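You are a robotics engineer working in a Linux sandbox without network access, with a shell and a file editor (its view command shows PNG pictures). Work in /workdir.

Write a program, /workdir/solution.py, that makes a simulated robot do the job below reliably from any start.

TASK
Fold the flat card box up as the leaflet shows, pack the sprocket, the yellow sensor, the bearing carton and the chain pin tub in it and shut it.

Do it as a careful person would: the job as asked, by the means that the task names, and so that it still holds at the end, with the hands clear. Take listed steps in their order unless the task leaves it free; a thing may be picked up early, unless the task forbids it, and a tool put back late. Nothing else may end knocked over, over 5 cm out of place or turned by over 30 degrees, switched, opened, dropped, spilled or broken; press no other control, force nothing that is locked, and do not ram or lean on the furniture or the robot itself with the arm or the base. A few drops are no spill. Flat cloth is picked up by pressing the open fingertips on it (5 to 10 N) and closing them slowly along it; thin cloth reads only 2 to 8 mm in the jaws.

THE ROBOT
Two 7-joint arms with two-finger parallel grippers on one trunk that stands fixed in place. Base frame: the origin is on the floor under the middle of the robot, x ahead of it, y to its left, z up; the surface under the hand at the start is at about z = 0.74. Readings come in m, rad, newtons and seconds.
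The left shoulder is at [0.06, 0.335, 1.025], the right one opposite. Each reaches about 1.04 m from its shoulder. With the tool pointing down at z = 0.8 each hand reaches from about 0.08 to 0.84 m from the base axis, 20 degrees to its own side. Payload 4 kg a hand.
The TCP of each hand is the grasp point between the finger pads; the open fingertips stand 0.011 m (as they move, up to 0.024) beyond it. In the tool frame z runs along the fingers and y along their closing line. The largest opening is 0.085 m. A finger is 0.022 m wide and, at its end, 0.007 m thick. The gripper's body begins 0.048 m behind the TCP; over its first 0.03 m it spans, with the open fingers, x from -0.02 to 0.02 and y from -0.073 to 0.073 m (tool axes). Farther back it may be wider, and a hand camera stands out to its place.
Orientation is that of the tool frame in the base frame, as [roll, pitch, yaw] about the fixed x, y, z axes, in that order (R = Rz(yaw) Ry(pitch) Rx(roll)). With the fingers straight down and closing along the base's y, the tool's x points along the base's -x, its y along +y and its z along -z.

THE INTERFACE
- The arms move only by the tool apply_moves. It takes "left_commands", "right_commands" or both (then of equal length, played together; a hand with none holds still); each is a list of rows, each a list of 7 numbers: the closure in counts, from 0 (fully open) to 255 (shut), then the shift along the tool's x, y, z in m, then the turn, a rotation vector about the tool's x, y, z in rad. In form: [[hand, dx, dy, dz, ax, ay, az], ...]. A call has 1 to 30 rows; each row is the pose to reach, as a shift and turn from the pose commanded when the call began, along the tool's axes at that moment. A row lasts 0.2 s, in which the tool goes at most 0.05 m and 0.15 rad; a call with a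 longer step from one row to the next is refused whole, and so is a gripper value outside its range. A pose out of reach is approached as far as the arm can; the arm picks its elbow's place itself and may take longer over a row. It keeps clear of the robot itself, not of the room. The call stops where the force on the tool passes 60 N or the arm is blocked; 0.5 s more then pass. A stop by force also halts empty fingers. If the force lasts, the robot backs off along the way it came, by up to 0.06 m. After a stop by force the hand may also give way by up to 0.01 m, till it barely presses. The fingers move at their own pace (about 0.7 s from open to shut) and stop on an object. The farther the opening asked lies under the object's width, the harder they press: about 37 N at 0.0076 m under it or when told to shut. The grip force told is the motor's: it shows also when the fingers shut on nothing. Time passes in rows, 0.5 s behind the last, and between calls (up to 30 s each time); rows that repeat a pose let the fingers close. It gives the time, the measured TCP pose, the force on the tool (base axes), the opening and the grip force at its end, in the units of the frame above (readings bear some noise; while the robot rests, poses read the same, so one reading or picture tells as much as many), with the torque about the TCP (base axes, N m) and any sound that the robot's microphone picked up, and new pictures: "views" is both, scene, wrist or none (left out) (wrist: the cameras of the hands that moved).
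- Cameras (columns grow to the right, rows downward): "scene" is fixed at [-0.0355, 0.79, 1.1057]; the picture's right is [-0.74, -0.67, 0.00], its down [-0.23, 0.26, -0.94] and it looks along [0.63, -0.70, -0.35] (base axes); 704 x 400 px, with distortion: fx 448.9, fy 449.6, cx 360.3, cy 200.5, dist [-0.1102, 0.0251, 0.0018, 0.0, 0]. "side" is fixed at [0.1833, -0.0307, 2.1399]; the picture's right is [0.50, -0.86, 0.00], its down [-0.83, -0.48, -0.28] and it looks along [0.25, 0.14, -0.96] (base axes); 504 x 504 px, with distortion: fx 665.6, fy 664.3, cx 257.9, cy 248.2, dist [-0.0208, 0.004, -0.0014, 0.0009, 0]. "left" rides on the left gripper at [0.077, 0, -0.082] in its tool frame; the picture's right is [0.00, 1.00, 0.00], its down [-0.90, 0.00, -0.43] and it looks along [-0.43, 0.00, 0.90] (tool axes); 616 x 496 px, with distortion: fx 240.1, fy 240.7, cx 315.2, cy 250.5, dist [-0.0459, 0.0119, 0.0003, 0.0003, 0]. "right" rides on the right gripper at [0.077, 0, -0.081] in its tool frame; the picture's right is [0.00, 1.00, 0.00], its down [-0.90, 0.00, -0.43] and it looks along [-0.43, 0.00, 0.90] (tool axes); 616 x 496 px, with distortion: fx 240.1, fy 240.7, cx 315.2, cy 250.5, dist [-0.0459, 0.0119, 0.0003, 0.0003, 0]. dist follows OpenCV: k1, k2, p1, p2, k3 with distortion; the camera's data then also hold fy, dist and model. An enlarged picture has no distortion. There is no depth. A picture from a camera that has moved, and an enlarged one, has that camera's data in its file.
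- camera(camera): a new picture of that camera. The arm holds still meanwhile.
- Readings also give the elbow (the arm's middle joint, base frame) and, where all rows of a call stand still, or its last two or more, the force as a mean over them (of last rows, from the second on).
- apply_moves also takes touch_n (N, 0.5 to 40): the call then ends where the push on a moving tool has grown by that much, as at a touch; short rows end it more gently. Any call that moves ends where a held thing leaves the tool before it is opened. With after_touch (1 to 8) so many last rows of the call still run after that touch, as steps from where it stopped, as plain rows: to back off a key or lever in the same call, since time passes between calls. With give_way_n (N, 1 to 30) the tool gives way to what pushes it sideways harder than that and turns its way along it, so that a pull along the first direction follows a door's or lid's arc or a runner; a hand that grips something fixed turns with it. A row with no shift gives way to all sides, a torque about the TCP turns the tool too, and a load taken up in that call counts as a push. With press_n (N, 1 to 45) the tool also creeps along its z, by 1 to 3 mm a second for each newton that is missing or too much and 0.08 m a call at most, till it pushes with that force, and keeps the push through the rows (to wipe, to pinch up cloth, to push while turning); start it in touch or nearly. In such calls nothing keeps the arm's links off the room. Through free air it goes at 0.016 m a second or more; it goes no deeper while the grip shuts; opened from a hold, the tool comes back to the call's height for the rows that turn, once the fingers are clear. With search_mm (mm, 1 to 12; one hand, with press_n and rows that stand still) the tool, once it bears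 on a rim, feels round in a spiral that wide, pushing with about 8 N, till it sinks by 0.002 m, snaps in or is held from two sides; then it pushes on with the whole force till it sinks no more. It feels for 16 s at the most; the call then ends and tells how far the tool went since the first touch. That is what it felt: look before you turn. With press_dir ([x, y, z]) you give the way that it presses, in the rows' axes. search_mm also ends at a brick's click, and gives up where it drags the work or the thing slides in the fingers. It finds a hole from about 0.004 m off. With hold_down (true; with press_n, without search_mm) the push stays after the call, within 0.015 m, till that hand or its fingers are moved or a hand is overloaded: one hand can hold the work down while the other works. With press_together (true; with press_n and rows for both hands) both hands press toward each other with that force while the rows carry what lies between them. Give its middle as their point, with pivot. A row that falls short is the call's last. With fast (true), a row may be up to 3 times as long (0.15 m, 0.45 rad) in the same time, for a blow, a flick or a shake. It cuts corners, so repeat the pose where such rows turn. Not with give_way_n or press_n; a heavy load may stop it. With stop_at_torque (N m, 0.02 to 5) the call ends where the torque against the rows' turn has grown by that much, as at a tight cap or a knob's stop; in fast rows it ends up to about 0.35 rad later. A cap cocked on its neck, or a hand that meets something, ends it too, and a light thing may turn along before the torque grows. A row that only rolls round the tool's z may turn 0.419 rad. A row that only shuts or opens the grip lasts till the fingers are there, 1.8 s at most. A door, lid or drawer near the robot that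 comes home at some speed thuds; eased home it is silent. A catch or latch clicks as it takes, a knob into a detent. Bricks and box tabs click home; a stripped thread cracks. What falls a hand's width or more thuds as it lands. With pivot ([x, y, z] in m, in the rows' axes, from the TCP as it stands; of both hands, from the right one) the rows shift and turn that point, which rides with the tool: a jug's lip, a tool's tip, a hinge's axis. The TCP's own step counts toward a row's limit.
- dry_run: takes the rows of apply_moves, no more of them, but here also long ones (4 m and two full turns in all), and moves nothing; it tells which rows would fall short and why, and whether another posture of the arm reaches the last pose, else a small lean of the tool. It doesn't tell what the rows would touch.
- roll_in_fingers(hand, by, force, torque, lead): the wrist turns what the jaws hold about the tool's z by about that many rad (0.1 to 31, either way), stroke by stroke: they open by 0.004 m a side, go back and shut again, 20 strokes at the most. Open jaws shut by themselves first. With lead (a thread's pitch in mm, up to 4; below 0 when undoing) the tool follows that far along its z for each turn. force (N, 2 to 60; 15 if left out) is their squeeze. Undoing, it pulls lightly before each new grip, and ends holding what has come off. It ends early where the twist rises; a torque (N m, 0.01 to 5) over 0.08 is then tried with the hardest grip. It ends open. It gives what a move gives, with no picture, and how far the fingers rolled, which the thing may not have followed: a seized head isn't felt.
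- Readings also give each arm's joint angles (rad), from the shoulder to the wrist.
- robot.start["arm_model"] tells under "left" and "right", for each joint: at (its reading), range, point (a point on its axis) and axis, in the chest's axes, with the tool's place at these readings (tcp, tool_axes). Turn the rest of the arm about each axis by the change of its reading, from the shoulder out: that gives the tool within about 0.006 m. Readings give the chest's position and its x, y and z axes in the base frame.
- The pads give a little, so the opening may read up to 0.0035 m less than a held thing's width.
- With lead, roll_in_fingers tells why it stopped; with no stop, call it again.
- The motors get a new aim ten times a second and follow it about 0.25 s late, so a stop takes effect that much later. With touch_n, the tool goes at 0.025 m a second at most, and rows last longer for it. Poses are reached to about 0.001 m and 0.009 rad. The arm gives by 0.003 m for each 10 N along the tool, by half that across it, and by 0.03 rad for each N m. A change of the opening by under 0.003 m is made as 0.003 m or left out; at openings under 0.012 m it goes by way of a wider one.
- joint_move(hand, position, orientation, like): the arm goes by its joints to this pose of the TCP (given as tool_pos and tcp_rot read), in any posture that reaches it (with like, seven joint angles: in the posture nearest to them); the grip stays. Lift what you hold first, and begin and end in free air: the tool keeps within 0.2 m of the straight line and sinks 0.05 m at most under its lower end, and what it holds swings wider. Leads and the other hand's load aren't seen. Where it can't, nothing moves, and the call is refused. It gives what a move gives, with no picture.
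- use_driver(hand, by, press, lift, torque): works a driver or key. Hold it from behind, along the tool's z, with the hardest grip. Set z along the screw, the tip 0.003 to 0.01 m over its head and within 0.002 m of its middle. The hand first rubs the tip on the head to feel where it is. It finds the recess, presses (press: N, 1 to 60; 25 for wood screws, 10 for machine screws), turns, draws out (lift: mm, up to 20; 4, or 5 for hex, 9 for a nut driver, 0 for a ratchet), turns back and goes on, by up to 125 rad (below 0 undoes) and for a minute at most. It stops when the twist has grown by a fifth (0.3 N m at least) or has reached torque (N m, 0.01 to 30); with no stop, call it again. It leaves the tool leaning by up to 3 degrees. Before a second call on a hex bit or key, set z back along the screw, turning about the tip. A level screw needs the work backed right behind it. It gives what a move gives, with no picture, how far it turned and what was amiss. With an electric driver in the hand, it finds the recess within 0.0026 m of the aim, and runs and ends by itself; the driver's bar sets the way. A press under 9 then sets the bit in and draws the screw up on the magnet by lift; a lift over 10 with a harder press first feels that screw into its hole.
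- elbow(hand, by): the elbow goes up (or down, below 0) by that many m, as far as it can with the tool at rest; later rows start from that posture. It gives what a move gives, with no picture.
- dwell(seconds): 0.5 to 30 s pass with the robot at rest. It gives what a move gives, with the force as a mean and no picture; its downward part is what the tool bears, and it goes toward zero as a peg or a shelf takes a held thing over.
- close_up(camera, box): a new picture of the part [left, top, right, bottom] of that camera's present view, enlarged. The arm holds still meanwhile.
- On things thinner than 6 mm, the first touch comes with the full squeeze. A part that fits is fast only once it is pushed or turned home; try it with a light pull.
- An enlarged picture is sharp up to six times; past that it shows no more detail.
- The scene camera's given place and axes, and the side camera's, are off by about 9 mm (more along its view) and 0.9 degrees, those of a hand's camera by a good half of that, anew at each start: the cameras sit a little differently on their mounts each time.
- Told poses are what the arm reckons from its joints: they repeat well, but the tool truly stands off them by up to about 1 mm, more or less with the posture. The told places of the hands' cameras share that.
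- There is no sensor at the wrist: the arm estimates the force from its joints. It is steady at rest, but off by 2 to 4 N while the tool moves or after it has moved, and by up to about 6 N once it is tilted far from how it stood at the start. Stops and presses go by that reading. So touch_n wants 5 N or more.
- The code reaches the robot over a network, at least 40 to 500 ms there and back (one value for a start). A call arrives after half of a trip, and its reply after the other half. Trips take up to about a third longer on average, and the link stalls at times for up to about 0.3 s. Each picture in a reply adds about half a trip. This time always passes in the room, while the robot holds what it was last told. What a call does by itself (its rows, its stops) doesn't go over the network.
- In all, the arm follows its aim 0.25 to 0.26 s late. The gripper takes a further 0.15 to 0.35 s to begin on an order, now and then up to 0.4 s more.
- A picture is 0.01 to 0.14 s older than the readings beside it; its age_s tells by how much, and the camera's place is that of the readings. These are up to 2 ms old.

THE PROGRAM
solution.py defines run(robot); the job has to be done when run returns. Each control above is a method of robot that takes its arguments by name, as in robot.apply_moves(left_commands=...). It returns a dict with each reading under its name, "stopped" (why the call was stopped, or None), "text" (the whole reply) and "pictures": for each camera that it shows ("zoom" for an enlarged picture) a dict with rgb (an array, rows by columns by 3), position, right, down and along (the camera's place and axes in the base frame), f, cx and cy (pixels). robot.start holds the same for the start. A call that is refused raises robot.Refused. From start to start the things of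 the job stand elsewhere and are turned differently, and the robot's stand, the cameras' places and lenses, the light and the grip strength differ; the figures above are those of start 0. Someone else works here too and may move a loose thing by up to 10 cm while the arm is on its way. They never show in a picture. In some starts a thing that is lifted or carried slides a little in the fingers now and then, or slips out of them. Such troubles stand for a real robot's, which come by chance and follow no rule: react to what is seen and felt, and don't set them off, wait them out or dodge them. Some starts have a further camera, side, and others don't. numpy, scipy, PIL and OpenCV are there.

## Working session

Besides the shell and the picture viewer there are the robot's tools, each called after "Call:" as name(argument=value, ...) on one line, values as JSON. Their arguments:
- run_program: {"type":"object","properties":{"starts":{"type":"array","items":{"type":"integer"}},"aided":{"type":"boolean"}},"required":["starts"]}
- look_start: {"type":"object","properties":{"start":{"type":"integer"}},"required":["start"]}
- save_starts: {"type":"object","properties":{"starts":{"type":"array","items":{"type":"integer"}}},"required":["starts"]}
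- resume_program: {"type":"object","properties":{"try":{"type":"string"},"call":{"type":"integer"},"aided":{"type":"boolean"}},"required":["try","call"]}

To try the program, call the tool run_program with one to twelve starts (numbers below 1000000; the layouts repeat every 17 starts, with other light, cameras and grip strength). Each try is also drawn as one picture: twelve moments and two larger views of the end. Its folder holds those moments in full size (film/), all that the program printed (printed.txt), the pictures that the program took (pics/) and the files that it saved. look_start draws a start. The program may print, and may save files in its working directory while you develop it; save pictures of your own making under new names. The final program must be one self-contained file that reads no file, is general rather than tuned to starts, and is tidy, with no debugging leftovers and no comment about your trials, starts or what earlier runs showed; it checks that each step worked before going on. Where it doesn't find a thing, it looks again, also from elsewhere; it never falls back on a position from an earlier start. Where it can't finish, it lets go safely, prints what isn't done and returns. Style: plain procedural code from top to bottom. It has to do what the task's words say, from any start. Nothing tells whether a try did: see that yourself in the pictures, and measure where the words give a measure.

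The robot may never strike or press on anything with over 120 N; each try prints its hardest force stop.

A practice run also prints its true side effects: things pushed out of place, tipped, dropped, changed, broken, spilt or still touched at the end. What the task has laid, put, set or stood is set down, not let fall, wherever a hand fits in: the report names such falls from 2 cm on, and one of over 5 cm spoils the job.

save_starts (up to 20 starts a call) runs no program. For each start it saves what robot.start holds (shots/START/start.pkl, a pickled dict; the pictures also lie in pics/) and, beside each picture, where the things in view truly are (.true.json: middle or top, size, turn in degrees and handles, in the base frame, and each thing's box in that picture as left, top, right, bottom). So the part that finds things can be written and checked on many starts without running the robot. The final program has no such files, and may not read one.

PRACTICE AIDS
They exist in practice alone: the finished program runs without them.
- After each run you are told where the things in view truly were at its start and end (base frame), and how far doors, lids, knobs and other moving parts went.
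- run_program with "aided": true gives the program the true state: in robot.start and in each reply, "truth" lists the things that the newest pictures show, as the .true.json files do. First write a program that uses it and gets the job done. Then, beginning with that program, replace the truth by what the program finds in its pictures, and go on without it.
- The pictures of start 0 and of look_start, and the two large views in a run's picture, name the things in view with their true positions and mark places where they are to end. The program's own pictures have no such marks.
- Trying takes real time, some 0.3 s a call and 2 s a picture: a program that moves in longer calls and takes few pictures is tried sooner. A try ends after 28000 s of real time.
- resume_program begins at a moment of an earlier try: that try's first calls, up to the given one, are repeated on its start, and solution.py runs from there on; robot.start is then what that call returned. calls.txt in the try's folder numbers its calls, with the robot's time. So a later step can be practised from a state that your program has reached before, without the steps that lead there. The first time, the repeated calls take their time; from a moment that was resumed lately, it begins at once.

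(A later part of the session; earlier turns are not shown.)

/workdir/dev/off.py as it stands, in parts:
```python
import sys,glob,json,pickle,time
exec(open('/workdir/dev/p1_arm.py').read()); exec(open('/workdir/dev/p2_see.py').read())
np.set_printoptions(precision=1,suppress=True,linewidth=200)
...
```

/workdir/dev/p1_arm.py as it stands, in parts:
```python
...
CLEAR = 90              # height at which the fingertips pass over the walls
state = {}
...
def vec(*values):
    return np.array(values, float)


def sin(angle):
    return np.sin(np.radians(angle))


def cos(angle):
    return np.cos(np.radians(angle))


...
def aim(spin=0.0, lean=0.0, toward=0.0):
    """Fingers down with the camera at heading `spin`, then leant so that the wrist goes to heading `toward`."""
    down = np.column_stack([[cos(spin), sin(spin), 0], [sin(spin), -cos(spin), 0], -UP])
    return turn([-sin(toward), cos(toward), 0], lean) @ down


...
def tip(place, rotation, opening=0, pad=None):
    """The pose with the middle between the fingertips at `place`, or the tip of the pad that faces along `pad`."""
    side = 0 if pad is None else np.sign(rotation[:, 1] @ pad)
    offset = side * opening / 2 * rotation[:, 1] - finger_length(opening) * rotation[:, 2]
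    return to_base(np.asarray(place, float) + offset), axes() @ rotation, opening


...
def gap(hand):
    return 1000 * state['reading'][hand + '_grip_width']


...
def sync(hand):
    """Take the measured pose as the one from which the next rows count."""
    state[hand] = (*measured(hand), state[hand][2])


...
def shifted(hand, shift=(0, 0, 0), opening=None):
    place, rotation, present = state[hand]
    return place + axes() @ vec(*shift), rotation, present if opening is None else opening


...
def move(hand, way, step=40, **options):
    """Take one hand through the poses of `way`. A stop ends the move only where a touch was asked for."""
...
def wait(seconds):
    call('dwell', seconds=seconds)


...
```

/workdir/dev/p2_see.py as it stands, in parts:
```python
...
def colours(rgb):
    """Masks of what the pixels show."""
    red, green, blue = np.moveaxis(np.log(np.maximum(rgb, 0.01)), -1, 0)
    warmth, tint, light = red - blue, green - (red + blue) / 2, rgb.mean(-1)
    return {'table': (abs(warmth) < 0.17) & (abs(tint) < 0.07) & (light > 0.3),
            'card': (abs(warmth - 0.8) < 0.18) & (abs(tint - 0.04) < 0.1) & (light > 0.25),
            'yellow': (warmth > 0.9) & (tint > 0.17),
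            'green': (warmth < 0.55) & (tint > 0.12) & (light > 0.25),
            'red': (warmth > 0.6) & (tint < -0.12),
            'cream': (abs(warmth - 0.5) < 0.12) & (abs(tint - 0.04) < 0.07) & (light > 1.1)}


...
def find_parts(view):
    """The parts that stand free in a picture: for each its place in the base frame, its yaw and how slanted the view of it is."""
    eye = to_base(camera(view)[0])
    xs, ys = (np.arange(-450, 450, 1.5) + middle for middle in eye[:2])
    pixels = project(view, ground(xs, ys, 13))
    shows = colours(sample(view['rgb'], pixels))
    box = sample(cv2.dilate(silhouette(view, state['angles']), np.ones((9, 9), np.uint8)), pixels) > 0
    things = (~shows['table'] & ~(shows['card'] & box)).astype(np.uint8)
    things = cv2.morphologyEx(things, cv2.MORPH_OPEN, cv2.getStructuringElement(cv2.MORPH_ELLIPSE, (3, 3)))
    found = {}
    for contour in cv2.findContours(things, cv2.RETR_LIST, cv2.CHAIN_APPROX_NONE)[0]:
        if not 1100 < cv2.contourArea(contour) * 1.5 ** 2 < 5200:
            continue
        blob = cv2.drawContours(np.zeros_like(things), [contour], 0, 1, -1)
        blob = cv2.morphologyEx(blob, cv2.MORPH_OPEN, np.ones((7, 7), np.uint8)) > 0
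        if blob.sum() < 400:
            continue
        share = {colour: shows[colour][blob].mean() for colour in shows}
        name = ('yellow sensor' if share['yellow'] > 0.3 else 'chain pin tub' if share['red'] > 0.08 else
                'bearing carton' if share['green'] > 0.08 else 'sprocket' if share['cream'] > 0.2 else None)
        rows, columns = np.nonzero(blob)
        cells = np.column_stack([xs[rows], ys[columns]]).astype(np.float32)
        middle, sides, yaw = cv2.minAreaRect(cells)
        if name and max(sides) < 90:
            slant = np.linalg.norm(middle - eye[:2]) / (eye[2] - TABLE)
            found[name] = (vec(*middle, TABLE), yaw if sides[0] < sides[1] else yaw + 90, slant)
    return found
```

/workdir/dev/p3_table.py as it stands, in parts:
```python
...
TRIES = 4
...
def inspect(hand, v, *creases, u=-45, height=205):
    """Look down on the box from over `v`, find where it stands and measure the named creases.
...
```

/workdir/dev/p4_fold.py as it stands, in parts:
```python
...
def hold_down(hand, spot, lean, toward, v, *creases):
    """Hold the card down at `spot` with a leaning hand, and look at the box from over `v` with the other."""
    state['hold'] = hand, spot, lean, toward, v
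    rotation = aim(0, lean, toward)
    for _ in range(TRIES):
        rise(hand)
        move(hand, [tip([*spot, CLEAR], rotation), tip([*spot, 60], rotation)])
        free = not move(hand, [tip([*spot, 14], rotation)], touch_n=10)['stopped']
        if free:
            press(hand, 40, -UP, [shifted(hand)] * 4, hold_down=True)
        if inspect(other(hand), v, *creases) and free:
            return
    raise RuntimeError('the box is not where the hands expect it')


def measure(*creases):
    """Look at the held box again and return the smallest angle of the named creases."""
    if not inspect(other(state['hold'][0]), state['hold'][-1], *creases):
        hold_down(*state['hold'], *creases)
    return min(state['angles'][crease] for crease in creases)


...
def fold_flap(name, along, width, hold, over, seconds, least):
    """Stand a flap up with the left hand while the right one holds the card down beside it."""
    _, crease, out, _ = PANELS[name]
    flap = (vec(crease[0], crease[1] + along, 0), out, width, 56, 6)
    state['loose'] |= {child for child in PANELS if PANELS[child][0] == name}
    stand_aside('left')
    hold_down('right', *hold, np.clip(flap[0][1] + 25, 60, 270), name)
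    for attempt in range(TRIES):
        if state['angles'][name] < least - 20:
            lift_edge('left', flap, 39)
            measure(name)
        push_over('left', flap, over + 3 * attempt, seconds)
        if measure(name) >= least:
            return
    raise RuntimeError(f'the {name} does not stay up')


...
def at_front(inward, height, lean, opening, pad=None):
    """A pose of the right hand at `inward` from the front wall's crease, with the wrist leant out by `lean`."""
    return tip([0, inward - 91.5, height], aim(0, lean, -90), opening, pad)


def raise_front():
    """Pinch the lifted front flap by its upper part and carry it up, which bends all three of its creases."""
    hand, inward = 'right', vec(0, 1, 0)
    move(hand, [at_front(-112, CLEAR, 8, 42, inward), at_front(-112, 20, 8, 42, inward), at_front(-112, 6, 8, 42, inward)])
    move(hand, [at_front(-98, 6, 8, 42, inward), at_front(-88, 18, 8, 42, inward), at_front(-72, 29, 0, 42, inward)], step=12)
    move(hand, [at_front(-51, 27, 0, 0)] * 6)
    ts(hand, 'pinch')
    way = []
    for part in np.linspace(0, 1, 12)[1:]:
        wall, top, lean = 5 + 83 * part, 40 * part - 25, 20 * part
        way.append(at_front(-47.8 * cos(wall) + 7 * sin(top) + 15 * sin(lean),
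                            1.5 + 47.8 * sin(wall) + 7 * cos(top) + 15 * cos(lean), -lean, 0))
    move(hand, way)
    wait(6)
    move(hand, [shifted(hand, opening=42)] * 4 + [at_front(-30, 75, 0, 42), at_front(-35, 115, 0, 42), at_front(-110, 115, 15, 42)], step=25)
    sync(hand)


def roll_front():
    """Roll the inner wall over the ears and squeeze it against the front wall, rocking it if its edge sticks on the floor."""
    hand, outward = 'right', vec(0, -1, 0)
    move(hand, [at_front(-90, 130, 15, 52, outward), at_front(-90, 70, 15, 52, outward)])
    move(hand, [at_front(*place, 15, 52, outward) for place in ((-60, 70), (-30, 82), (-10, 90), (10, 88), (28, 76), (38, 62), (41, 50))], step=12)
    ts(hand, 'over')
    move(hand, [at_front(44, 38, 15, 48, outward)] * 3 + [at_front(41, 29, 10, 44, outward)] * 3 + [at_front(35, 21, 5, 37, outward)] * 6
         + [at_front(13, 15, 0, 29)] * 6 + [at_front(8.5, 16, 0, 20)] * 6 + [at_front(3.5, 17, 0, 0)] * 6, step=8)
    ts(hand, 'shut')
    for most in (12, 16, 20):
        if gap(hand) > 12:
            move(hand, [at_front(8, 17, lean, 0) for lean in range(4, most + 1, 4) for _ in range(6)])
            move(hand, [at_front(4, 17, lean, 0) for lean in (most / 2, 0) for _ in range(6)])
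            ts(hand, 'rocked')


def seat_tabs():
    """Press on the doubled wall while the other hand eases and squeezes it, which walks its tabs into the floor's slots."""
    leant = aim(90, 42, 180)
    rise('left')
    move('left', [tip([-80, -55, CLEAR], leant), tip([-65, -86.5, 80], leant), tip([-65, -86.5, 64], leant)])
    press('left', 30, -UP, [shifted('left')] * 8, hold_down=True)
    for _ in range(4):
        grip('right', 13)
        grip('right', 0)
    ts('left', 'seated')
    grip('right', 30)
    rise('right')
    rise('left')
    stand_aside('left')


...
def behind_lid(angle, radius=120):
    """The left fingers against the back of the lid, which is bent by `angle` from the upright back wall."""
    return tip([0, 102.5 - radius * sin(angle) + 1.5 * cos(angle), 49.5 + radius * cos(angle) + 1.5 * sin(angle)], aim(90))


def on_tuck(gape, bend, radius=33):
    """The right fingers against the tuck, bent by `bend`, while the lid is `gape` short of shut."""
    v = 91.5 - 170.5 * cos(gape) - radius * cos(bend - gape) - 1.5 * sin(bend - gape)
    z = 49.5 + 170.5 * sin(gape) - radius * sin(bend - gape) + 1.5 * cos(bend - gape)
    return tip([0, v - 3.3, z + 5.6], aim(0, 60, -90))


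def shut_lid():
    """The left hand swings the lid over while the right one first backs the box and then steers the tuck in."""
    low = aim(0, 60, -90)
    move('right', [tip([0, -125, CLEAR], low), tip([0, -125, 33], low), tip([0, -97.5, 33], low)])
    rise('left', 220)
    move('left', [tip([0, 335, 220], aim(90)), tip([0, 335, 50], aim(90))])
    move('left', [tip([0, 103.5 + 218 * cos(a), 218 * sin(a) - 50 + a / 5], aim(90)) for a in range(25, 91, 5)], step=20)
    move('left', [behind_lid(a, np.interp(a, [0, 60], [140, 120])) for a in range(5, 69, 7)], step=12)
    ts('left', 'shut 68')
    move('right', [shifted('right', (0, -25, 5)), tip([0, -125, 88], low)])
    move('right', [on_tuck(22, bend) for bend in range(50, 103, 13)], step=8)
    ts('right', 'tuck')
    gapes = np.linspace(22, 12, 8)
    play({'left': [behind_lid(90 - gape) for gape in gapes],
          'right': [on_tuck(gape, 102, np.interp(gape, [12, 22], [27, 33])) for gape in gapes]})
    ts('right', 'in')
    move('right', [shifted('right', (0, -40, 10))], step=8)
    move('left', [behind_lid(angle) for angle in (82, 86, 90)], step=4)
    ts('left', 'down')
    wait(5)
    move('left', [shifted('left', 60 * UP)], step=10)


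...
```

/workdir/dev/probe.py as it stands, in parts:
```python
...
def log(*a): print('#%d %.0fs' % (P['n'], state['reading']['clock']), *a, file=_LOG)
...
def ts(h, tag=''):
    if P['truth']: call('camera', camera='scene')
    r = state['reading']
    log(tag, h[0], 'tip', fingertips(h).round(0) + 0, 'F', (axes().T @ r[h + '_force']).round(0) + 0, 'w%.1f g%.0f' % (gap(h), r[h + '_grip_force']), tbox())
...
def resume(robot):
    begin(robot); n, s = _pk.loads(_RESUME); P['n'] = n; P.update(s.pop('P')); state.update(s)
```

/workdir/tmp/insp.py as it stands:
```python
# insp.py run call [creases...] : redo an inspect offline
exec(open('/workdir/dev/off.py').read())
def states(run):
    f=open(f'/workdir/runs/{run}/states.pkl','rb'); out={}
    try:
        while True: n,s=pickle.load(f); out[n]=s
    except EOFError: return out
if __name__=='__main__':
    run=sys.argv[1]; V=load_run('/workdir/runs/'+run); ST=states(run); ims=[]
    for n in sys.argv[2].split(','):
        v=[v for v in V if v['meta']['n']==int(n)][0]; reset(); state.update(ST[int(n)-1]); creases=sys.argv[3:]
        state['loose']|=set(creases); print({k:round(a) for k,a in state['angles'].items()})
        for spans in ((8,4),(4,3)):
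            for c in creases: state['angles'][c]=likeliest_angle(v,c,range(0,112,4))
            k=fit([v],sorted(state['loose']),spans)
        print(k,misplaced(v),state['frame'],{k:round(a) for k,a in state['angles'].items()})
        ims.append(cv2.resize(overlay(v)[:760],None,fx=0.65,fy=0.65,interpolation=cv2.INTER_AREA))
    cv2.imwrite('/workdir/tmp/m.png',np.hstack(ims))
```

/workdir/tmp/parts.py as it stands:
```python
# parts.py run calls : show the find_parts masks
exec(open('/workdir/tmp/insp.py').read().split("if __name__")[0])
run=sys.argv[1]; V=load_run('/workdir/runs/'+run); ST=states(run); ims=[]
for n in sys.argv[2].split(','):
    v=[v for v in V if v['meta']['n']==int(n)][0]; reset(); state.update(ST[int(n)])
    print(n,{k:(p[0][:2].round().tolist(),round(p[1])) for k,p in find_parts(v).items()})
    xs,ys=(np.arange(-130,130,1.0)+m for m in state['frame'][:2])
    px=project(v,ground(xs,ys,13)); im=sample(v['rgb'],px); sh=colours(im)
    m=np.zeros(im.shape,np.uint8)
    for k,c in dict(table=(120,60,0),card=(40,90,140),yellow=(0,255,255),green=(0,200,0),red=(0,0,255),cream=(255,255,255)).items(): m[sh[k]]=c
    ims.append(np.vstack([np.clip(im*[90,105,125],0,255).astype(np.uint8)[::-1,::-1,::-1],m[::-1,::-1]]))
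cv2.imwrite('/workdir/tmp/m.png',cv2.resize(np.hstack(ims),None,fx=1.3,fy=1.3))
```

```bash
cd /workdir && python3 - <<'E'
p='dev/p2_see.py'; s=open(p).read()
s=s.replace("""            'yellow': (warmth""","""            'brown': (warmth > 0.62) & (abs(tint + 0.07 - 0.15 * warmth) < 0.1),
            'yellow': (warmth""").replace("~(shows['card'] & box)","~(shows['brown'] & box)")
open(p,'w').write(s)
p='dev/p4_fold.py'; s=open(p).read()
s=s.replace("return tip([0, inward - 91.5, height], aim(0, lean, -90), opening, pad)","return tip([15, inward - 91.5, height], aim(0, lean, -90), opening, pad)")
s=s.replace("""    wait(6)
    move(hand, [shifted(hand, opening=42)] * 4 + [at_front(-30, 75, 0, 42), at_front(-35, 115, 0, 42), at_front(-110, 115, 15, 42)], step=25)
    sync(hand)
""","""    wait(4)


def bend_wall_top():
    \"\"\"Pinch the upright flap down to its middle crease and swing it out, so that this crease and no other has to bend.\"\"\"
    hand = 'right'
    move(hand, [shifted(hand, opening=16)] * 3 + [at_front(2, 68, 0, 16), at_front(0, 50.5, 0, 16)], step=8)
    move(hand, [at_front(-1.5, 50.5, 0, 0)] * 6)
    ts(hand, 'low')
    move(hand, [at_front(-47.8 * cos(wall), 2.7 + 47.8 * sin(wall), (wall - 88) / 2, 0) for wall in range(88, 51, -4)])
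    ts(hand, 'swung')
    wait(2)
    move(hand, [shifted(hand, opening=50)] * 4 + [at_front(-20, 75, 0, 50), at_front(-30, 115, 0, 50), at_front(-110, 115, 15, 50)], step=25)
    sync(hand)
""")
a=s.index("    for most in (12, 16, 20):"); b=s.index("def seat_tabs")
s=s[:a]+"""    for _ in range(TRIES):
        if 12 < gap(hand) < 30:
            move(hand, [at_front(15, 17, 0, 34)] * 3 + [at_front(7, 16, -20, 46)] * 3 + [at_front(2, 17, -20, 0)] * 8, step=8)
            ts(hand, 'squeezed')
            move(hand, [at_front(3.5, 17, lean, 0) for lean in (-15, -10, -5, 0) for _ in range(3)])
            ts(hand, 'upright')


"""+s[b:]
s=s.replace("rocking it if its edge sticks on the floor.","at a slant if its edge sticks on the floor.")
s=s.replace("leant = aim(90, 42, 180)","leant = aim(90, 32, 180)").replace("[tip([-80, -55, CLEAR], leant), tip([-65, -86.5, 80], leant), tip([-65, -86.5, 64], leant)]","[tip([-80, -55, CLEAR], leant), tip([-68, -86.5, 80], leant), tip([-68, -86.5, 63], leant)]")
s=s.replace("""        raise_front()
        state['angles'].update({'wall top': 22, 'inner wall': 18})""","""        raise_front()
        bend_wall_top()
        state['angles'].update({'wall top': 32, 'inner wall': 5})""")
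s=s.replace("def shut_lid():","def shut_lid(bend):").replace("[on_tuck(22, bend) for bend in range(50, 103, 13)]","[on_tuck(22, angle) for angle in np.linspace(50, bend, 6)]").replace("on_tuck(gape, 102,","on_tuck(gape, bend,")
s=s.replace("""    for _ in range(TRIES):
        inspect('right', -30, height=260)
        shut_lid()""","""    for attempt in range(TRIES):
        inspect('right', -30, height=260)
        shut_lid(110 + 6 * attempt)""")
s=s.replace("move('left', [behind_lid(angle) for angle in (82, 86, 90)], step=4)","move('left', [behind_lid(angle) for angle in (82, 86, 90)], step=4, touch_n=20)")
open(p,'w').write(s)
E
python3 tmp/parts.py 049_start2 316,318,320,322; python3 tmp/parts.py 048_start22 325,340,355,370,372 
cat > dev/r1.py <<'E'
def run(robot):
    resume(robot)
    try:
        raise_front(); bend_wall_top()
        state['angles'].update({'wall top': 32, 'inner wall': 5}); measure('front wall')
        roll_front()
        if gap('right') < 14: seat_tabs()
        state['angles'].update({'wall top': 90, 'inner wall': 90})
        inspect('right', -90, 'front wall')
    except RuntimeError as e: log('FAILED', e)
E
./mk 049_start3 176
```

```text
316 {'sprocket': ([460.0, 105.0], 90)}
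318 {'sprocket': ([459.0, 104.0], 180), 'yellow sensor': ([435.0, -173.0], 37)}
320 {'sprocket': ([457.0, 107.0], 180)}
322 {'sprocket': ([459.0, 104.0], 180)}
325 {'sprocket': ([457.0, 99.0], 180)}
340 {'yellow sensor': ([540.0, 94.0], 90), 'sprocket': ([455.0, 98.0], 180)}
355 {'yellow sensor': ([543.0, 93.0], 90), 'bearing carton': ([463.0, 174.0], 180), 'sprocket': ([458.0, 96.0], 180)}
370 {'chain pin tub': ([539.0, 166.0], 180), 'yellow sensor': ([540.0, 92.0], 90), 'bearing carton': ([462.0, 174.0], 90), 'sprocket': ([456.0, 96.0], 180)}
372 {'chain pin tub': ([542.0, 169.0], 180), 'yellow sensor': ([542.0, 94.0], 90), 'bearing carton': ([463.0, 176.0], 180), 'sprocket': ([458.0, 99.0], 90)}
ok
```

Call:
resume_program(try="049_start3", call=176, aided=true)

```text
start 3: the program ran to its end; ended at 494 s after 41 calls; force stops 0; side effects: none; picture: runs/052_start3/film.png
truly, at the start (base frame, m): flat card box middle [0.399, 0.15, 0.741], turned -23.0 degrees; sprocket middle [0.647, -0.079, 0.752], turned 9.0 degrees; flat card box inside top [0.399, 0.151, 0.743], turned -23.0 degrees; yellow sensor middle [0.311, -0.225, 0.75], turned 96.0 degrees; bearing carton middle [0.417, -0.088, 0.75], turned 38.0 degrees; chain pin tub middle [0.419, -0.177, 0.753], turned 0.0 degrees; flat card box right back ear middle [0.55, 0.211, 0.741], turned to 0.0 degrees (shut 90.0, open 0.0); flat card box back wall middle [0.444, 0.256, 0.741], turned to -0.0 degrees (shut 90.0, open 0.0); flat card box right side middle [0.505, 0.105, 0.741], turned to 0.0 degrees (shut 90.0, open 0.0); flat card box right lid wing middle [0.586, 0.32, 0.741], turned to 0.0 degrees (shut 90.0, open 0.0); flat card box lid middle [0.487, 0.358, 0.741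], turned to 0.0 degrees (shut 90.0, open 0.0); leaflet middle [0.768, 0.195, 0.873], turned -97.0 degrees; flat card box left back ear middle [0.337, 0.301, 0.741], turned to 0.0 degrees (shut 90.0, open 0.0); flat card box right front ear middle [0.459, -0.003, 0.741], turned to -0.0 degrees (shut 90.0, open 0.0); flat card box left side middle [0.292, 0.195, 0.741], turned to 0.0 degrees (shut 90.0, open 0.0); flat card box front wall middle [0.353, 0.043, 0.741], turned to -0.0 degrees (shut 90.0, open 0.0)
truly, at the end (base frame, m): flat card box middle [0.48, 0.132, 0.741], turned -2.0 degrees; sprocket middle [0.646, -0.164, 0.752], turned 16.0 degrees; flat card box inside top [0.48, 0.134, 0.743], turned -2.0 degrees; yellow sensor middle [0.311, -0.225, 0.75], turned 96.0 degrees; bearing carton middle [0.521, -0.165, 0.75], turned 67.0 degrees; chain pin tub middle [0.419, -0.177, 0.753], turned 0.0 degrees; flat card box inner wall middle [0.474, -0.01, 0.789], turned to 59.7 degrees (shut 90.0, open 0.0); flat card box left front ear middle [0.413, 0.047, 0.767], turned to 90.9 degrees (shut 90.0, open 0.0); flat card box wall top middle [0.474, -0.006, 0.763], turned to 3.8 degrees (shut 90.0, open 0.0); flat card box front wall middle [0.475, 0.019, 0.752], turned to 25.0 degrees (shut 90.0, open 0.0); flat card box right front ear middle [0.541, 0.041, 0.768], turned to 90.6 degrees (shut 90.0, open 0.0); flat card box left side middle [0.387, 0.136, 0.766], turned to 87.1 degrees (shut 90.0, open 0.0); flat card box right side middle [0.573, 0.128, 0.766], turned to 84.8 degrees (shut 90.0, open 0.0); flat card box left back ear middle [0.418, 0.223, 0.767], turned to 89.5 degrees (shut 90.0, open 0.0); flat card box lid flap middle [0.494, 0.464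, 0.742], turned to 0.0 degrees (shut 90.0, open 0.0); flat card box right back ear middle [0.55, 0.217, 0.768], turned to 90.3 degrees (shut 90.0, open 0.0)
truly, parts that move: flat card box right back ear turns from 90 (shut) to 0 (open) degrees: 0 at the start, -17 to 157.8 on the way, 90.3 at the end; flat card box back wall turns from 90 (shut) to 0 (open) degrees: -0 at the start, -1.4 to 0.4 on the way, -0 at the end; flat card box right side turns from 90 (shut) to 0 (open) degrees: 0 at the start, 0 to 142.1 on the way, 84.8 at the end; flat card box right lid wing turns from 90 (shut) to 0 (open) degrees: 0 at the start, 0 to 0.2 on the way, 0.2 at the end; flat card box lid turns from 90 (shut) to 0 (open) degrees: 0 at the start, -0.4 to 0.6 on the way, -0.4 at the end; flat card box left back ear turns from 90 (shut) to 0 (open) degrees: 0 at the start, -25.3 to 156.8 on the way, 89.5 at the end; flat card box right front ear turns from 90 (shut) to 0 (open) degrees: -0 at the start, -17.1 to 158.6 on the way, 90.6 at the end; flat card box left side turns from 90 (shut) to 0 (open) degrees: 0 at the start, 0 to 145.2 on the way, 87.1 at the end
```

```bash
cd /workdir && ./lg
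```

```text
== runs/052_start3
#180 420s pinch r tip [15 -146 29] F [0 -2 3] w2.9 g37 err[1 0] y0.4 true: WT=13.3 IW=77.5 NS=84.4 NFE=91.0 NBE=89.6 FS=84.9 FFE=90.7 FBE=90.3
#185 434s low r tip [15 -97 54] F [-1 -3 7] w11.2 g35 err[1 0] y0.4 true: FW=40.7 IW=97.0
#187 437s swung r tip [14 -122 42] F [0 2 2] w4.0 g14 err[1 0] y0.4 true: FW=7.4 WT=11.3 IW=105.8
#191 447s inspect r ok [485.4 131.7 -1.5] FW~23.6 err[1 0] y-0.5 true: FW=27.1 WT=4.3 IW=60.8
#194 454s over r tip [15 -75 44] F [-1 1 0] w52.4 g0 err[1 0] y-0.5 true:
#197 462s shut r tip [15 -88 18] F [-1 4 -1] w0.0 g31 err[1 0] y-0.5 true: FW=25.0 IW=59.7
#210 483s seated l tip [-65 -89 47] F [-3 3 29] w0.0 g34 err[-3 -1] y-0.5 true: BW=-1.0 NS=92.0
#217 494s inspect r ok [479.1 131.6 -2.4] FW~25.2 err[1 0] y0.4 true: BW=-0.0 NS=87.1
```

```bash
cd /workdir && python3 - <<'E'
p='dev/p4_fold.py'; s=open(p).read()
a=s.index("def raise_front():"); b=s.index("def roll_front():")
s=s[:a]+'''def raise_front():
    """Push the lifted front flap upright, then on just above the wall top, so that the short lever bends that crease first."""
    def behind(crease, radius, angle):
        inward, height = crease + radius * vec(-cos(angle), sin(angle)) - 1.5 * vec(sin(angle), cos(angle))
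        return at_front(inward - 5.5, height - 4.3, 38, 0)

    hand = 'right'
    move(hand, [at_front(-120, CLEAR, 38, 0), at_front(-120, 25, 38, 0), at_front(-120, 9, 38, 0)])
    move(hand, [behind(vec(0, 1.5), np.interp(angle, [45, 81], [88, 66]), angle) for angle in range(9, 91, 9)], step=12)
    ts(hand, 'up')
    move(hand, [behind(vec(0, 49.3), 18, angle) for angle in range(100, 171, 10)])
    ts(hand, 'bent')
    wait(5)
    move(hand, [at_front(-10, 66, 38, 0), at_front(-75, 66, 38, 0), at_front(-90, 115, 15, 0)], step=25)
    sync(hand)


'''+s[b:]
s=s.replace("        bend_wall_top()\n","")
open(p,'w').write(s)
E
sed -i 's/raise_front(); bend_wall_top()/raise_front()/' dev/r1.py; ./mk 049_start3 176
```

```text
ok
```

Call:
resume_program(try="049_start3", call=176, aided=true)

```text
start 3: the program ran to its end; ended at 480 s after 35 calls; force stops 0; side effects: none; picture: runs/053_start3/film.png
truly, at the start (base frame, m): flat card box middle [0.399, 0.15, 0.741], turned -23.0 degrees; sprocket middle [0.647, -0.079, 0.752], turned 9.0 degrees; flat card box inside top [0.399, 0.151, 0.743], turned -23.0 degrees; yellow sensor middle [0.311, -0.225, 0.75], turned 96.0 degrees; bearing carton middle [0.417, -0.088, 0.75], turned 38.0 degrees; chain pin tub middle [0.419, -0.177, 0.753], turned 0.0 degrees; flat card box right back ear middle [0.55, 0.211, 0.741], turned to 0.0 degrees (shut 90.0, open 0.0); flat card box back wall middle [0.444, 0.256, 0.741], turned to -0.0 degrees (shut 90.0, open 0.0); flat card box right side middle [0.505, 0.105, 0.741], turned to 0.0 degrees (shut 90.0, open 0.0); flat card box right lid wing middle [0.586, 0.32, 0.741], turned to 0.0 degrees (shut 90.0, open 0.0); flat card box lid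 middle [0.487, 0.358, 0.741], turned to 0.0 degrees (shut 90.0, open 0.0); leaflet middle [0.768, 0.195, 0.873], turned -97.0 degrees; flat card box left back ear middle [0.337, 0.301, 0.741], turned to 0.0 degrees (shut 90.0, open 0.0); flat card box right front ear middle [0.459, -0.003, 0.741], turned to -0.0 degrees (shut 90.0, open 0.0); flat card box left side middle [0.292, 0.195, 0.741], turned to 0.0 degrees (shut 90.0, open 0.0); flat card box front wall middle [0.353, 0.043, 0.741], turned to -0.0 degrees (shut 90.0, open 0.0)
truly, at the end (base frame, m): flat card box middle [0.482, 0.131, 0.742], turned -2.0 degrees; sprocket middle [0.646, -0.164, 0.752], turned 16.0 degrees; flat card box inside top [0.482, 0.132, 0.743], turned -2.0 degrees; yellow sensor middle [0.311, -0.225, 0.75], turned 96.0 degrees; bearing carton middle [0.521, -0.165, 0.75], turned 67.0 degrees; chain pin tub middle [0.419, -0.177, 0.753], turned 0.0 degrees; flat card box inner wall middle [0.476, -0.006, 0.779], turned to 88.1 degrees (shut 90.0, open 0.0); flat card box left front ear middle [0.415, 0.045, 0.767], turned to 89.7 degrees (shut 90.0, open 0.0); flat card box wall top middle [0.476, -0.01, 0.755], turned to 5.5 degrees (shut 90.0, open 0.0); flat card box front wall middle [0.477, 0.016, 0.748], turned to 14.9 degrees (shut 90.0, open 0.0); flat card box right front ear middle [0.543, 0.04, 0.768], turned to 90.7 degrees (shut 90.0, open 0.0); flat card box left side middle [0.389, 0.134, 0.766], turned to 87.1 degrees (shut 90.0, open 0.0); flat card box right side middle [0.575, 0.127, 0.766], turned to 85.1 degrees (shut 90.0, open 0.0); flat card box left back ear middle [0.42, 0.222, 0.767], turned to 89.5 degrees (shut 90.0, open 0.0); flat card box lid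 flap middle [0.495, 0.463, 0.742], turned to 0.0 degrees (shut 90.0, open 0.0); flat card box right back ear middle [0.552, 0.216, 0.768], turned to 90.3 degrees (shut 90.0, open 0.0)
truly, parts that move: flat card box right back ear turns from 90 (shut) to 0 (open) degrees: 0 at the start, 0 to 90.3 on the way, 90.3 at the end; flat card box back wall turns from 90 (shut) to 0 (open) degrees: -0 at the start, -1.8 to 0.4 on the way, -0.1 at the end; flat card box right side turns from 90 (shut) to 0 (open) degrees: 0 at the start, 0 to 85.9 on the way, 85.1 at the end; flat card box right lid wing turns from 90 (shut) to 0 (open) degrees: 0 at the start, 0 to 0 on the way, 0 at the end; flat card box lid turns from 90 (shut) to 0 (open) degrees: 0 at the start, -0.4 to 0 on the way, -0.4 at the end; flat card box left back ear turns from 90 (shut) to 0 (open) degrees: 0 at the start, 0 to 89.6 on the way, 89.5 at the end; flat card box right front ear turns from 90 (shut) to 0 (open) degrees: -0 at the start, -0 to 93.1 on the way, 90.7 at the end; flat card box left side turns from 90 (shut) to 0 (open) degrees: 0 at the start, 0 to 92 on the way, 87.1 at the end
```

```bash
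cd /workdir && ./lg
```

```text
== runs/053_start3
#179 420s up r tip [14 -99 64] F [1 -3 0] w0.0 g33 err[1 0] y0.4 true: FW=44.3 WT=16.3 IW=82.5 NS=84.4 NFE=91.0 NBE=89.6 FS=84.9 FFE=90.7 FBE=90.3
#181 423s bent r tip [14 -79 55] F [0 -1 9] w0.0 g35 err[1 0] y0.4 true: FW=60.4 IW=98.8 NFE=94.7 FFE=93.1
#185 433s inspect r ok [484.8 131.5 -1.5] FW~31.1 err[0 1] y-0.5 true: FW=32.4 WT=5.6 IW=57.6 NS=85.8 NFE=91.1 FFE=89.1
#188 440s over r tip [15 -76 44] F [-1 0 4] w52.4 g1 err[0 1] y-0.5 true: FW=26.5 WT=12.4 IW=126.3
#191 448s shut r tip [15 -88 18] F [2 2 0] w0.0 g34 err[1 1] y-0.5 true: WT=9.3 IW=149.0 FFE=90.7
#204 468s seated l tip [-64 -89 47] F [0 2 31] w0.0 g34 err[1 -1] y-0.5 true: FW=27.9 BW=-1.2 NS=92.0 NFE=89.3
#211 479s inspect r ok [481.6 129.9 -2.3] FW~14.0 err[0 1] y0.3 true: FW=14.9 WT=5.5 IW=88.1 BW=-0.1 NS=87.1
```

```bash
cd /workdir && ls && ls dev && wc -l dev/*.py && cat mk lg && cat dev/p1_arm.py
```

```text
__pycache__
dev
lg
log.txt
mk
mos
pics
runs
shots
solution.py
start0
tile
tmp
c1.py
e1.py
e2.py
e3.py
e4.py
e5.py
fold1.py
fold2.py
fold3.py
fold4.py
kin.py
lay.py
lib0.py
lib1.py
off.py
ortho.py
p1_arm.py
p2_see.py
p3_table.py
p4_fold.py
probe.py
r1.py
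   20 dev/c1.py
   16 dev/e1.py
   22 dev/e2.py
   19 dev/e3.py
   34 dev/e4.py
   16 dev/e5.py
   69 dev/fold1.py
   49 dev/fold2.py
   61 dev/fold3.py
   61 dev/fold4.py
   22 dev/kin.py
   28 dev/lay.py
  166 dev/lib0.py
  144 dev/lib1.py
   35 dev/off.py
   14 dev/ortho.py
  222 dev/p1_arm.py
  240 dev/p2_see.py
  264 dev/p3_table.py
  326 dev/p4_fold.py
   62 dev/probe.py
   10 dev/r1.py
 1900 total
#!/usr/bin/env python3
# mk [run call] : dev build ; mk final
import sys,glob,pickle,py_compile
a=sys.argv[1:]
parts=sorted(glob.glob('/workdir/dev/p[0-9]_*.py'))
src=''.join(open(p).read() for p in parts)
if a!=['final']:
    src+=open('/workdir/dev/probe.py').read()
    if len(a)==2:
        f=open(f'/workdir/runs/{a[0]}/states.pkl','rb'); got=None
        try:
            while True:
                n,s=pickle.load(f)
                if n==int(a[1]): got=(n,s)
        except EOFError: pass
        assert got; src+='_RESUME = %r\n'%pickle.dumps(got)
    if a!=['probe']: src+=open('/workdir/dev/r1.py').read()
open('/workdir/solution.py','w').write(src); py_compile.compile('/workdir/solution.py',doraise=True); print('ok')
#!/bin/bash
# lg [run prefix] [from pattern] [max lines]
cd /workdir; n=$(ls -d runs/* | tail -1 | cut -d/ -f2 | cut -d_ -f1); [ -n "$1" ] && n=$1; for d in runs/${n}*; do echo "== $d"; cat $d/log.txt | sed 's/\[ */[/g; s/  */ /g; s/\. / /g; s/\.\]/]/g; s/\.0\([],]\)/\1/g; s/says: stopped in row/STOP/; s/the held thing left the tool/left/; s/the force on the tool changed.*/touch/' | cut -c1-200 | sed -n "/${2:-.}/,\$p" | head -${3:-500}; grep -v "^$" $d/printed.txt | tail -2 | cut -c1-200; done
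"""Fold a flat card box, pack four parts in it and shut it.

Lengths are in mm and angles in degrees. Places are given in the box's frame: its origin is on
the table under the middle of the box's floor, v points to the lid, u to the right of that and z up.
A pose is (place of the TCP, rotation matrix, opening of the jaws) in the robot's base frame.
"""
import re

import cv2
import numpy as np
from scipy.optimize import least_squares
from scipy.spatial.transform import Rotation

HANDS = ('left', 'right')
UP = np.array([0.0, 0.0, 1.0])
TABLE = 740.0
SHOULDER = {'left': np.array([60.0, 335.0, 1025.0]), 'right': np.array([60.0, -335.0, 1025.0])}
ARM_SPAN = (265, 690)   # nearest and farthest that the wrist is taken from the shoulder
HAND_LENGTH = 334       # from the wrist to the shut fingertips
OPEN = 85
CLEAR = 90              # height at which the fingertips pass over the walls

state = {}


# ---------------------------------------------------------------- geometry

def vec(*values):
    return np.array(values, float)


def sin(angle):
    return np.sin(np.radians(angle))


def cos(angle):
    return np.cos(np.radians(angle))


def heading(direction):
    return np.degrees(np.arctan2(direction[1], direction[0]))


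def turn(axis, angle):
    return Rotation.from_rotvec(np.radians(angle) * np.asarray(axis, float)).as_matrix()


def set_frame(x, y, yaw):
    state['frame'] = vec(x, y, yaw)


def axes():
    return turn(UP, state['frame'][2])


def to_base(place):
    return vec(*state['frame'][:2], TABLE) + np.asarray(place, float) @ axes().T


def to_box(place):
    return (np.asarray(place, float) - vec(*state['frame'][:2], TABLE)) @ axes()


def aim(spin=0.0, lean=0.0, toward=0.0):
    """Fingers down with the camera at heading `spin`, then leant so that the wrist goes to heading `toward`."""
    down = np.column_stack([[cos(spin), sin(spin), 0], [sin(spin), -cos(spin), 0], -UP])
    return turn([-sin(toward), cos(toward), 0], lean) @ down


def finger_length(opening):
    """How far the fingertips stand beyond the TCP."""
    return 24.0 - 0.935 * (56.94 - np.sqrt(57.15 ** 2 - (opening / 2 - 4.9) ** 2))


def tip(place, rotation, opening=0, pad=None):
    """The pose with the middle between the fingertips at `place`, or the tip of the pad that faces along `pad`."""
    side = 0 if pad is None else np.sign(rotation[:, 1] @ pad)
    offset = side * opening / 2 * rotation[:, 1] - finger_length(opening) * rotation[:, 2]
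    return to_base(np.asarray(place, float) + offset), axes() @ rotation, opening


def reaching(hand, place, spin=0.0):
    """An aim that leans toward or away from the hand's shoulder as far as it takes to reach `place`."""
    shoulder = to_box(SHOULDER[hand])
    for lean in sorted(range(-45, 46, 3), key=abs):
        rotation = aim(spin, lean, heading(shoulder - place))
        if ARM_SPAN[0] < np.linalg.norm(place - HAND_LENGTH * rotation[:, 2] - shoulder) < ARM_SPAN[1]:
            break
    return rotation


# ---------------------------------------------------------------- the arms

def call(control, **arguments):
    reply = getattr(state['robot'], control)(**arguments)
    if 'clock' in reply:
        state['reading'] = reply
    return reply


def gap(hand):
    return 1000 * state['reading'][hand + '_grip_width']


def measured(hand):
    reading = state['reading']
    return 1000 * vec(*reading[hand + '_tool_pos']), Rotation.from_euler('xyz', reading[hand + '_tcp_rot']).as_matrix()


def sync(hand):
    """Take the measured pose as the one from which the next rows count."""
    state[hand] = (*measured(hand), state[hand][2])


def fingertips(hand):
    place, rotation = measured(hand)
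    return to_box(place + finger_length(state[hand][2]) * rotation[:, 2])


def shifted(hand, shift=(0, 0, 0), opening=None):
    place, rotation, present = state[hand]
    return place + axes() @ vec(*shift), rotation, present if opening is None else opening


def lean_and_spin(hand, place, rotation):
    """Split a rotation so that the spin is counted from the arm's own heading and never winds the wrist up."""
    axis = np.cross(-UP, rotation[:, 2])
    lean = axis / max(np.linalg.norm(axis), 1e-9) * np.arctan2(np.linalg.norm(axis), -rotation[2, 2])
    spin = heading(Rotation.from_rotvec(-lean).apply(rotation[:, 0]))
    middle = heading(place - 300 * rotation[:, 2] - SHOULDER[hand])
    return lean, middle + (spin - middle + 180) % 360 - 180


def in_steps(hand, way, step):
    """Poses at most `step` and 8 degrees apart that take the fingertips straight through those of `way`."""
    start, poses = state[hand], []
    for end in way:
        (lean0, spin0), (lean1, spin1) = lean_and_spin(hand, *start[:2]), lean_and_spin(hand, *end[:2])
        tip0, tip1 = (pose[0] + 24 * pose[1][:, 2] for pose in (start, end))
        angle = np.hypot(np.degrees(np.linalg.norm(lean1 - lean0)), spin1 - spin0)
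        count = max(1, int(np.ceil(max(np.linalg.norm(end[0] - start[0]) / step, angle / 7.8) - 1e-6)))
        for part in np.arange(1, count + 1) / count:
            lean, spin = lean0 + (lean1 - lean0) * part, spin0 + (spin1 - spin0) * part
            rotation = Rotation.from_rotvec(lean).as_matrix() @ aim(spin)
            poses.append((tip0 + (tip1 - tip0) * part - 24 * rotation[:, 2], rotation, end[2]))
        start = end
    return poses


def play(poses, **options):
    """One call of apply_moves, with a list of poses for each hand that moves."""
    for hand in poses:
        start, frame, _ = state[hand]
        options[hand + '_commands'] = [
            [int(round(255 * (1 - min(opening, OPEN) / OPEN))), *(frame.T @ (place - start) / 1000).tolist(),
             *Rotation.from_matrix(frame.T @ rotation).as_rotvec().tolist()] for place, rotation, opening in poses[hand]]
    reply = call('apply_moves', views='none', **options)
    short = 'out of reach' in reply['text']
    for hand in poses:
        state[hand] = poses[hand][-1]
        if reply['stopped'] or short or 'press_n' in options:
            sync(hand)
    return reply


def move(hand, way, step=40, **options):
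    """Take one hand through the poses of `way`. A stop ends the move only where a touch was asked for."""
    poses = in_steps(hand, way, step)
    while poses:
        part, poses = poses[:30], poses[30:]
        reply = play({hand: part}, **options)
        stop = reply['stopped']
        if stop and 'held thing' in stop:
            row = int(re.search(r'row (\d+)', stop).group(1))
            poses = in_steps(hand, part[min(row, len(part) - 1):] + poses, 1.1 * step)
        elif stop and 'touch_n' in options:
            break
        elif stop or np.linalg.norm(state[hand][0] - part[-1][0]) > 15 and 'press_n' not in options:
            raise RuntimeError(f'the {hand} hand could not finish a move ({stop or "out of reach"})')
    return reply


def press(hand, force, direction, way, **options):
    """Follow `way` while the hand pushes along `direction`."""
    along = state[hand][1].T @ axes() @ direction
    return move(hand, way, press_n=force, press_dir=along.tolist(), **options)


def grip(hand, opening):
    move(hand, [shifted(hand, opening=opening)])


def wait(seconds):
    call('dwell', seconds=seconds)


def rise(hand, height=CLEAR):
    """Go straight up. A hand that has been pressing is aimed deeper than it stands, so this may take two moves."""
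    for _ in range(2):
        lack = height - fingertips(hand)[2]
        if lack > 5:
            move(hand, [shifted(hand, lack * UP)])
            sync(hand)


def get_ready():
    """Bring both arms into a posture from which the wrists can spin either way."""
    stands = {'left': ([0.42, 0.25, 1.0], [0.18, 0.2, -0.04, 1.79, 0.01, 1.15, -0.22]),
              'right': ([0.42, -0.2, 1.0], [0.3, 0.23, -0.06, 1.75, 0.01, 1.16, -0.36])}
    leftward = measured('left')[0][1] + measured('right')[0][1] > 0
    for hand in HANDS[::-1] if leftward else HANDS:
        call('joint_move', hand=hand, position=stands[hand][0], orientation=[np.pi, 0, 0], like=stands[hand][1])
        sync(hand)


def begin(robot):
    state.clear()
    state.update(robot=robot, reading=robot.start, mount={hand: np.zeros(6) for hand in HANDS}, angles={}, loose=set(), parts={})
    set_frame(0, 0, 0)
    for hand in HANDS:
        state[hand] = (*measured(hand), OPEN)
```

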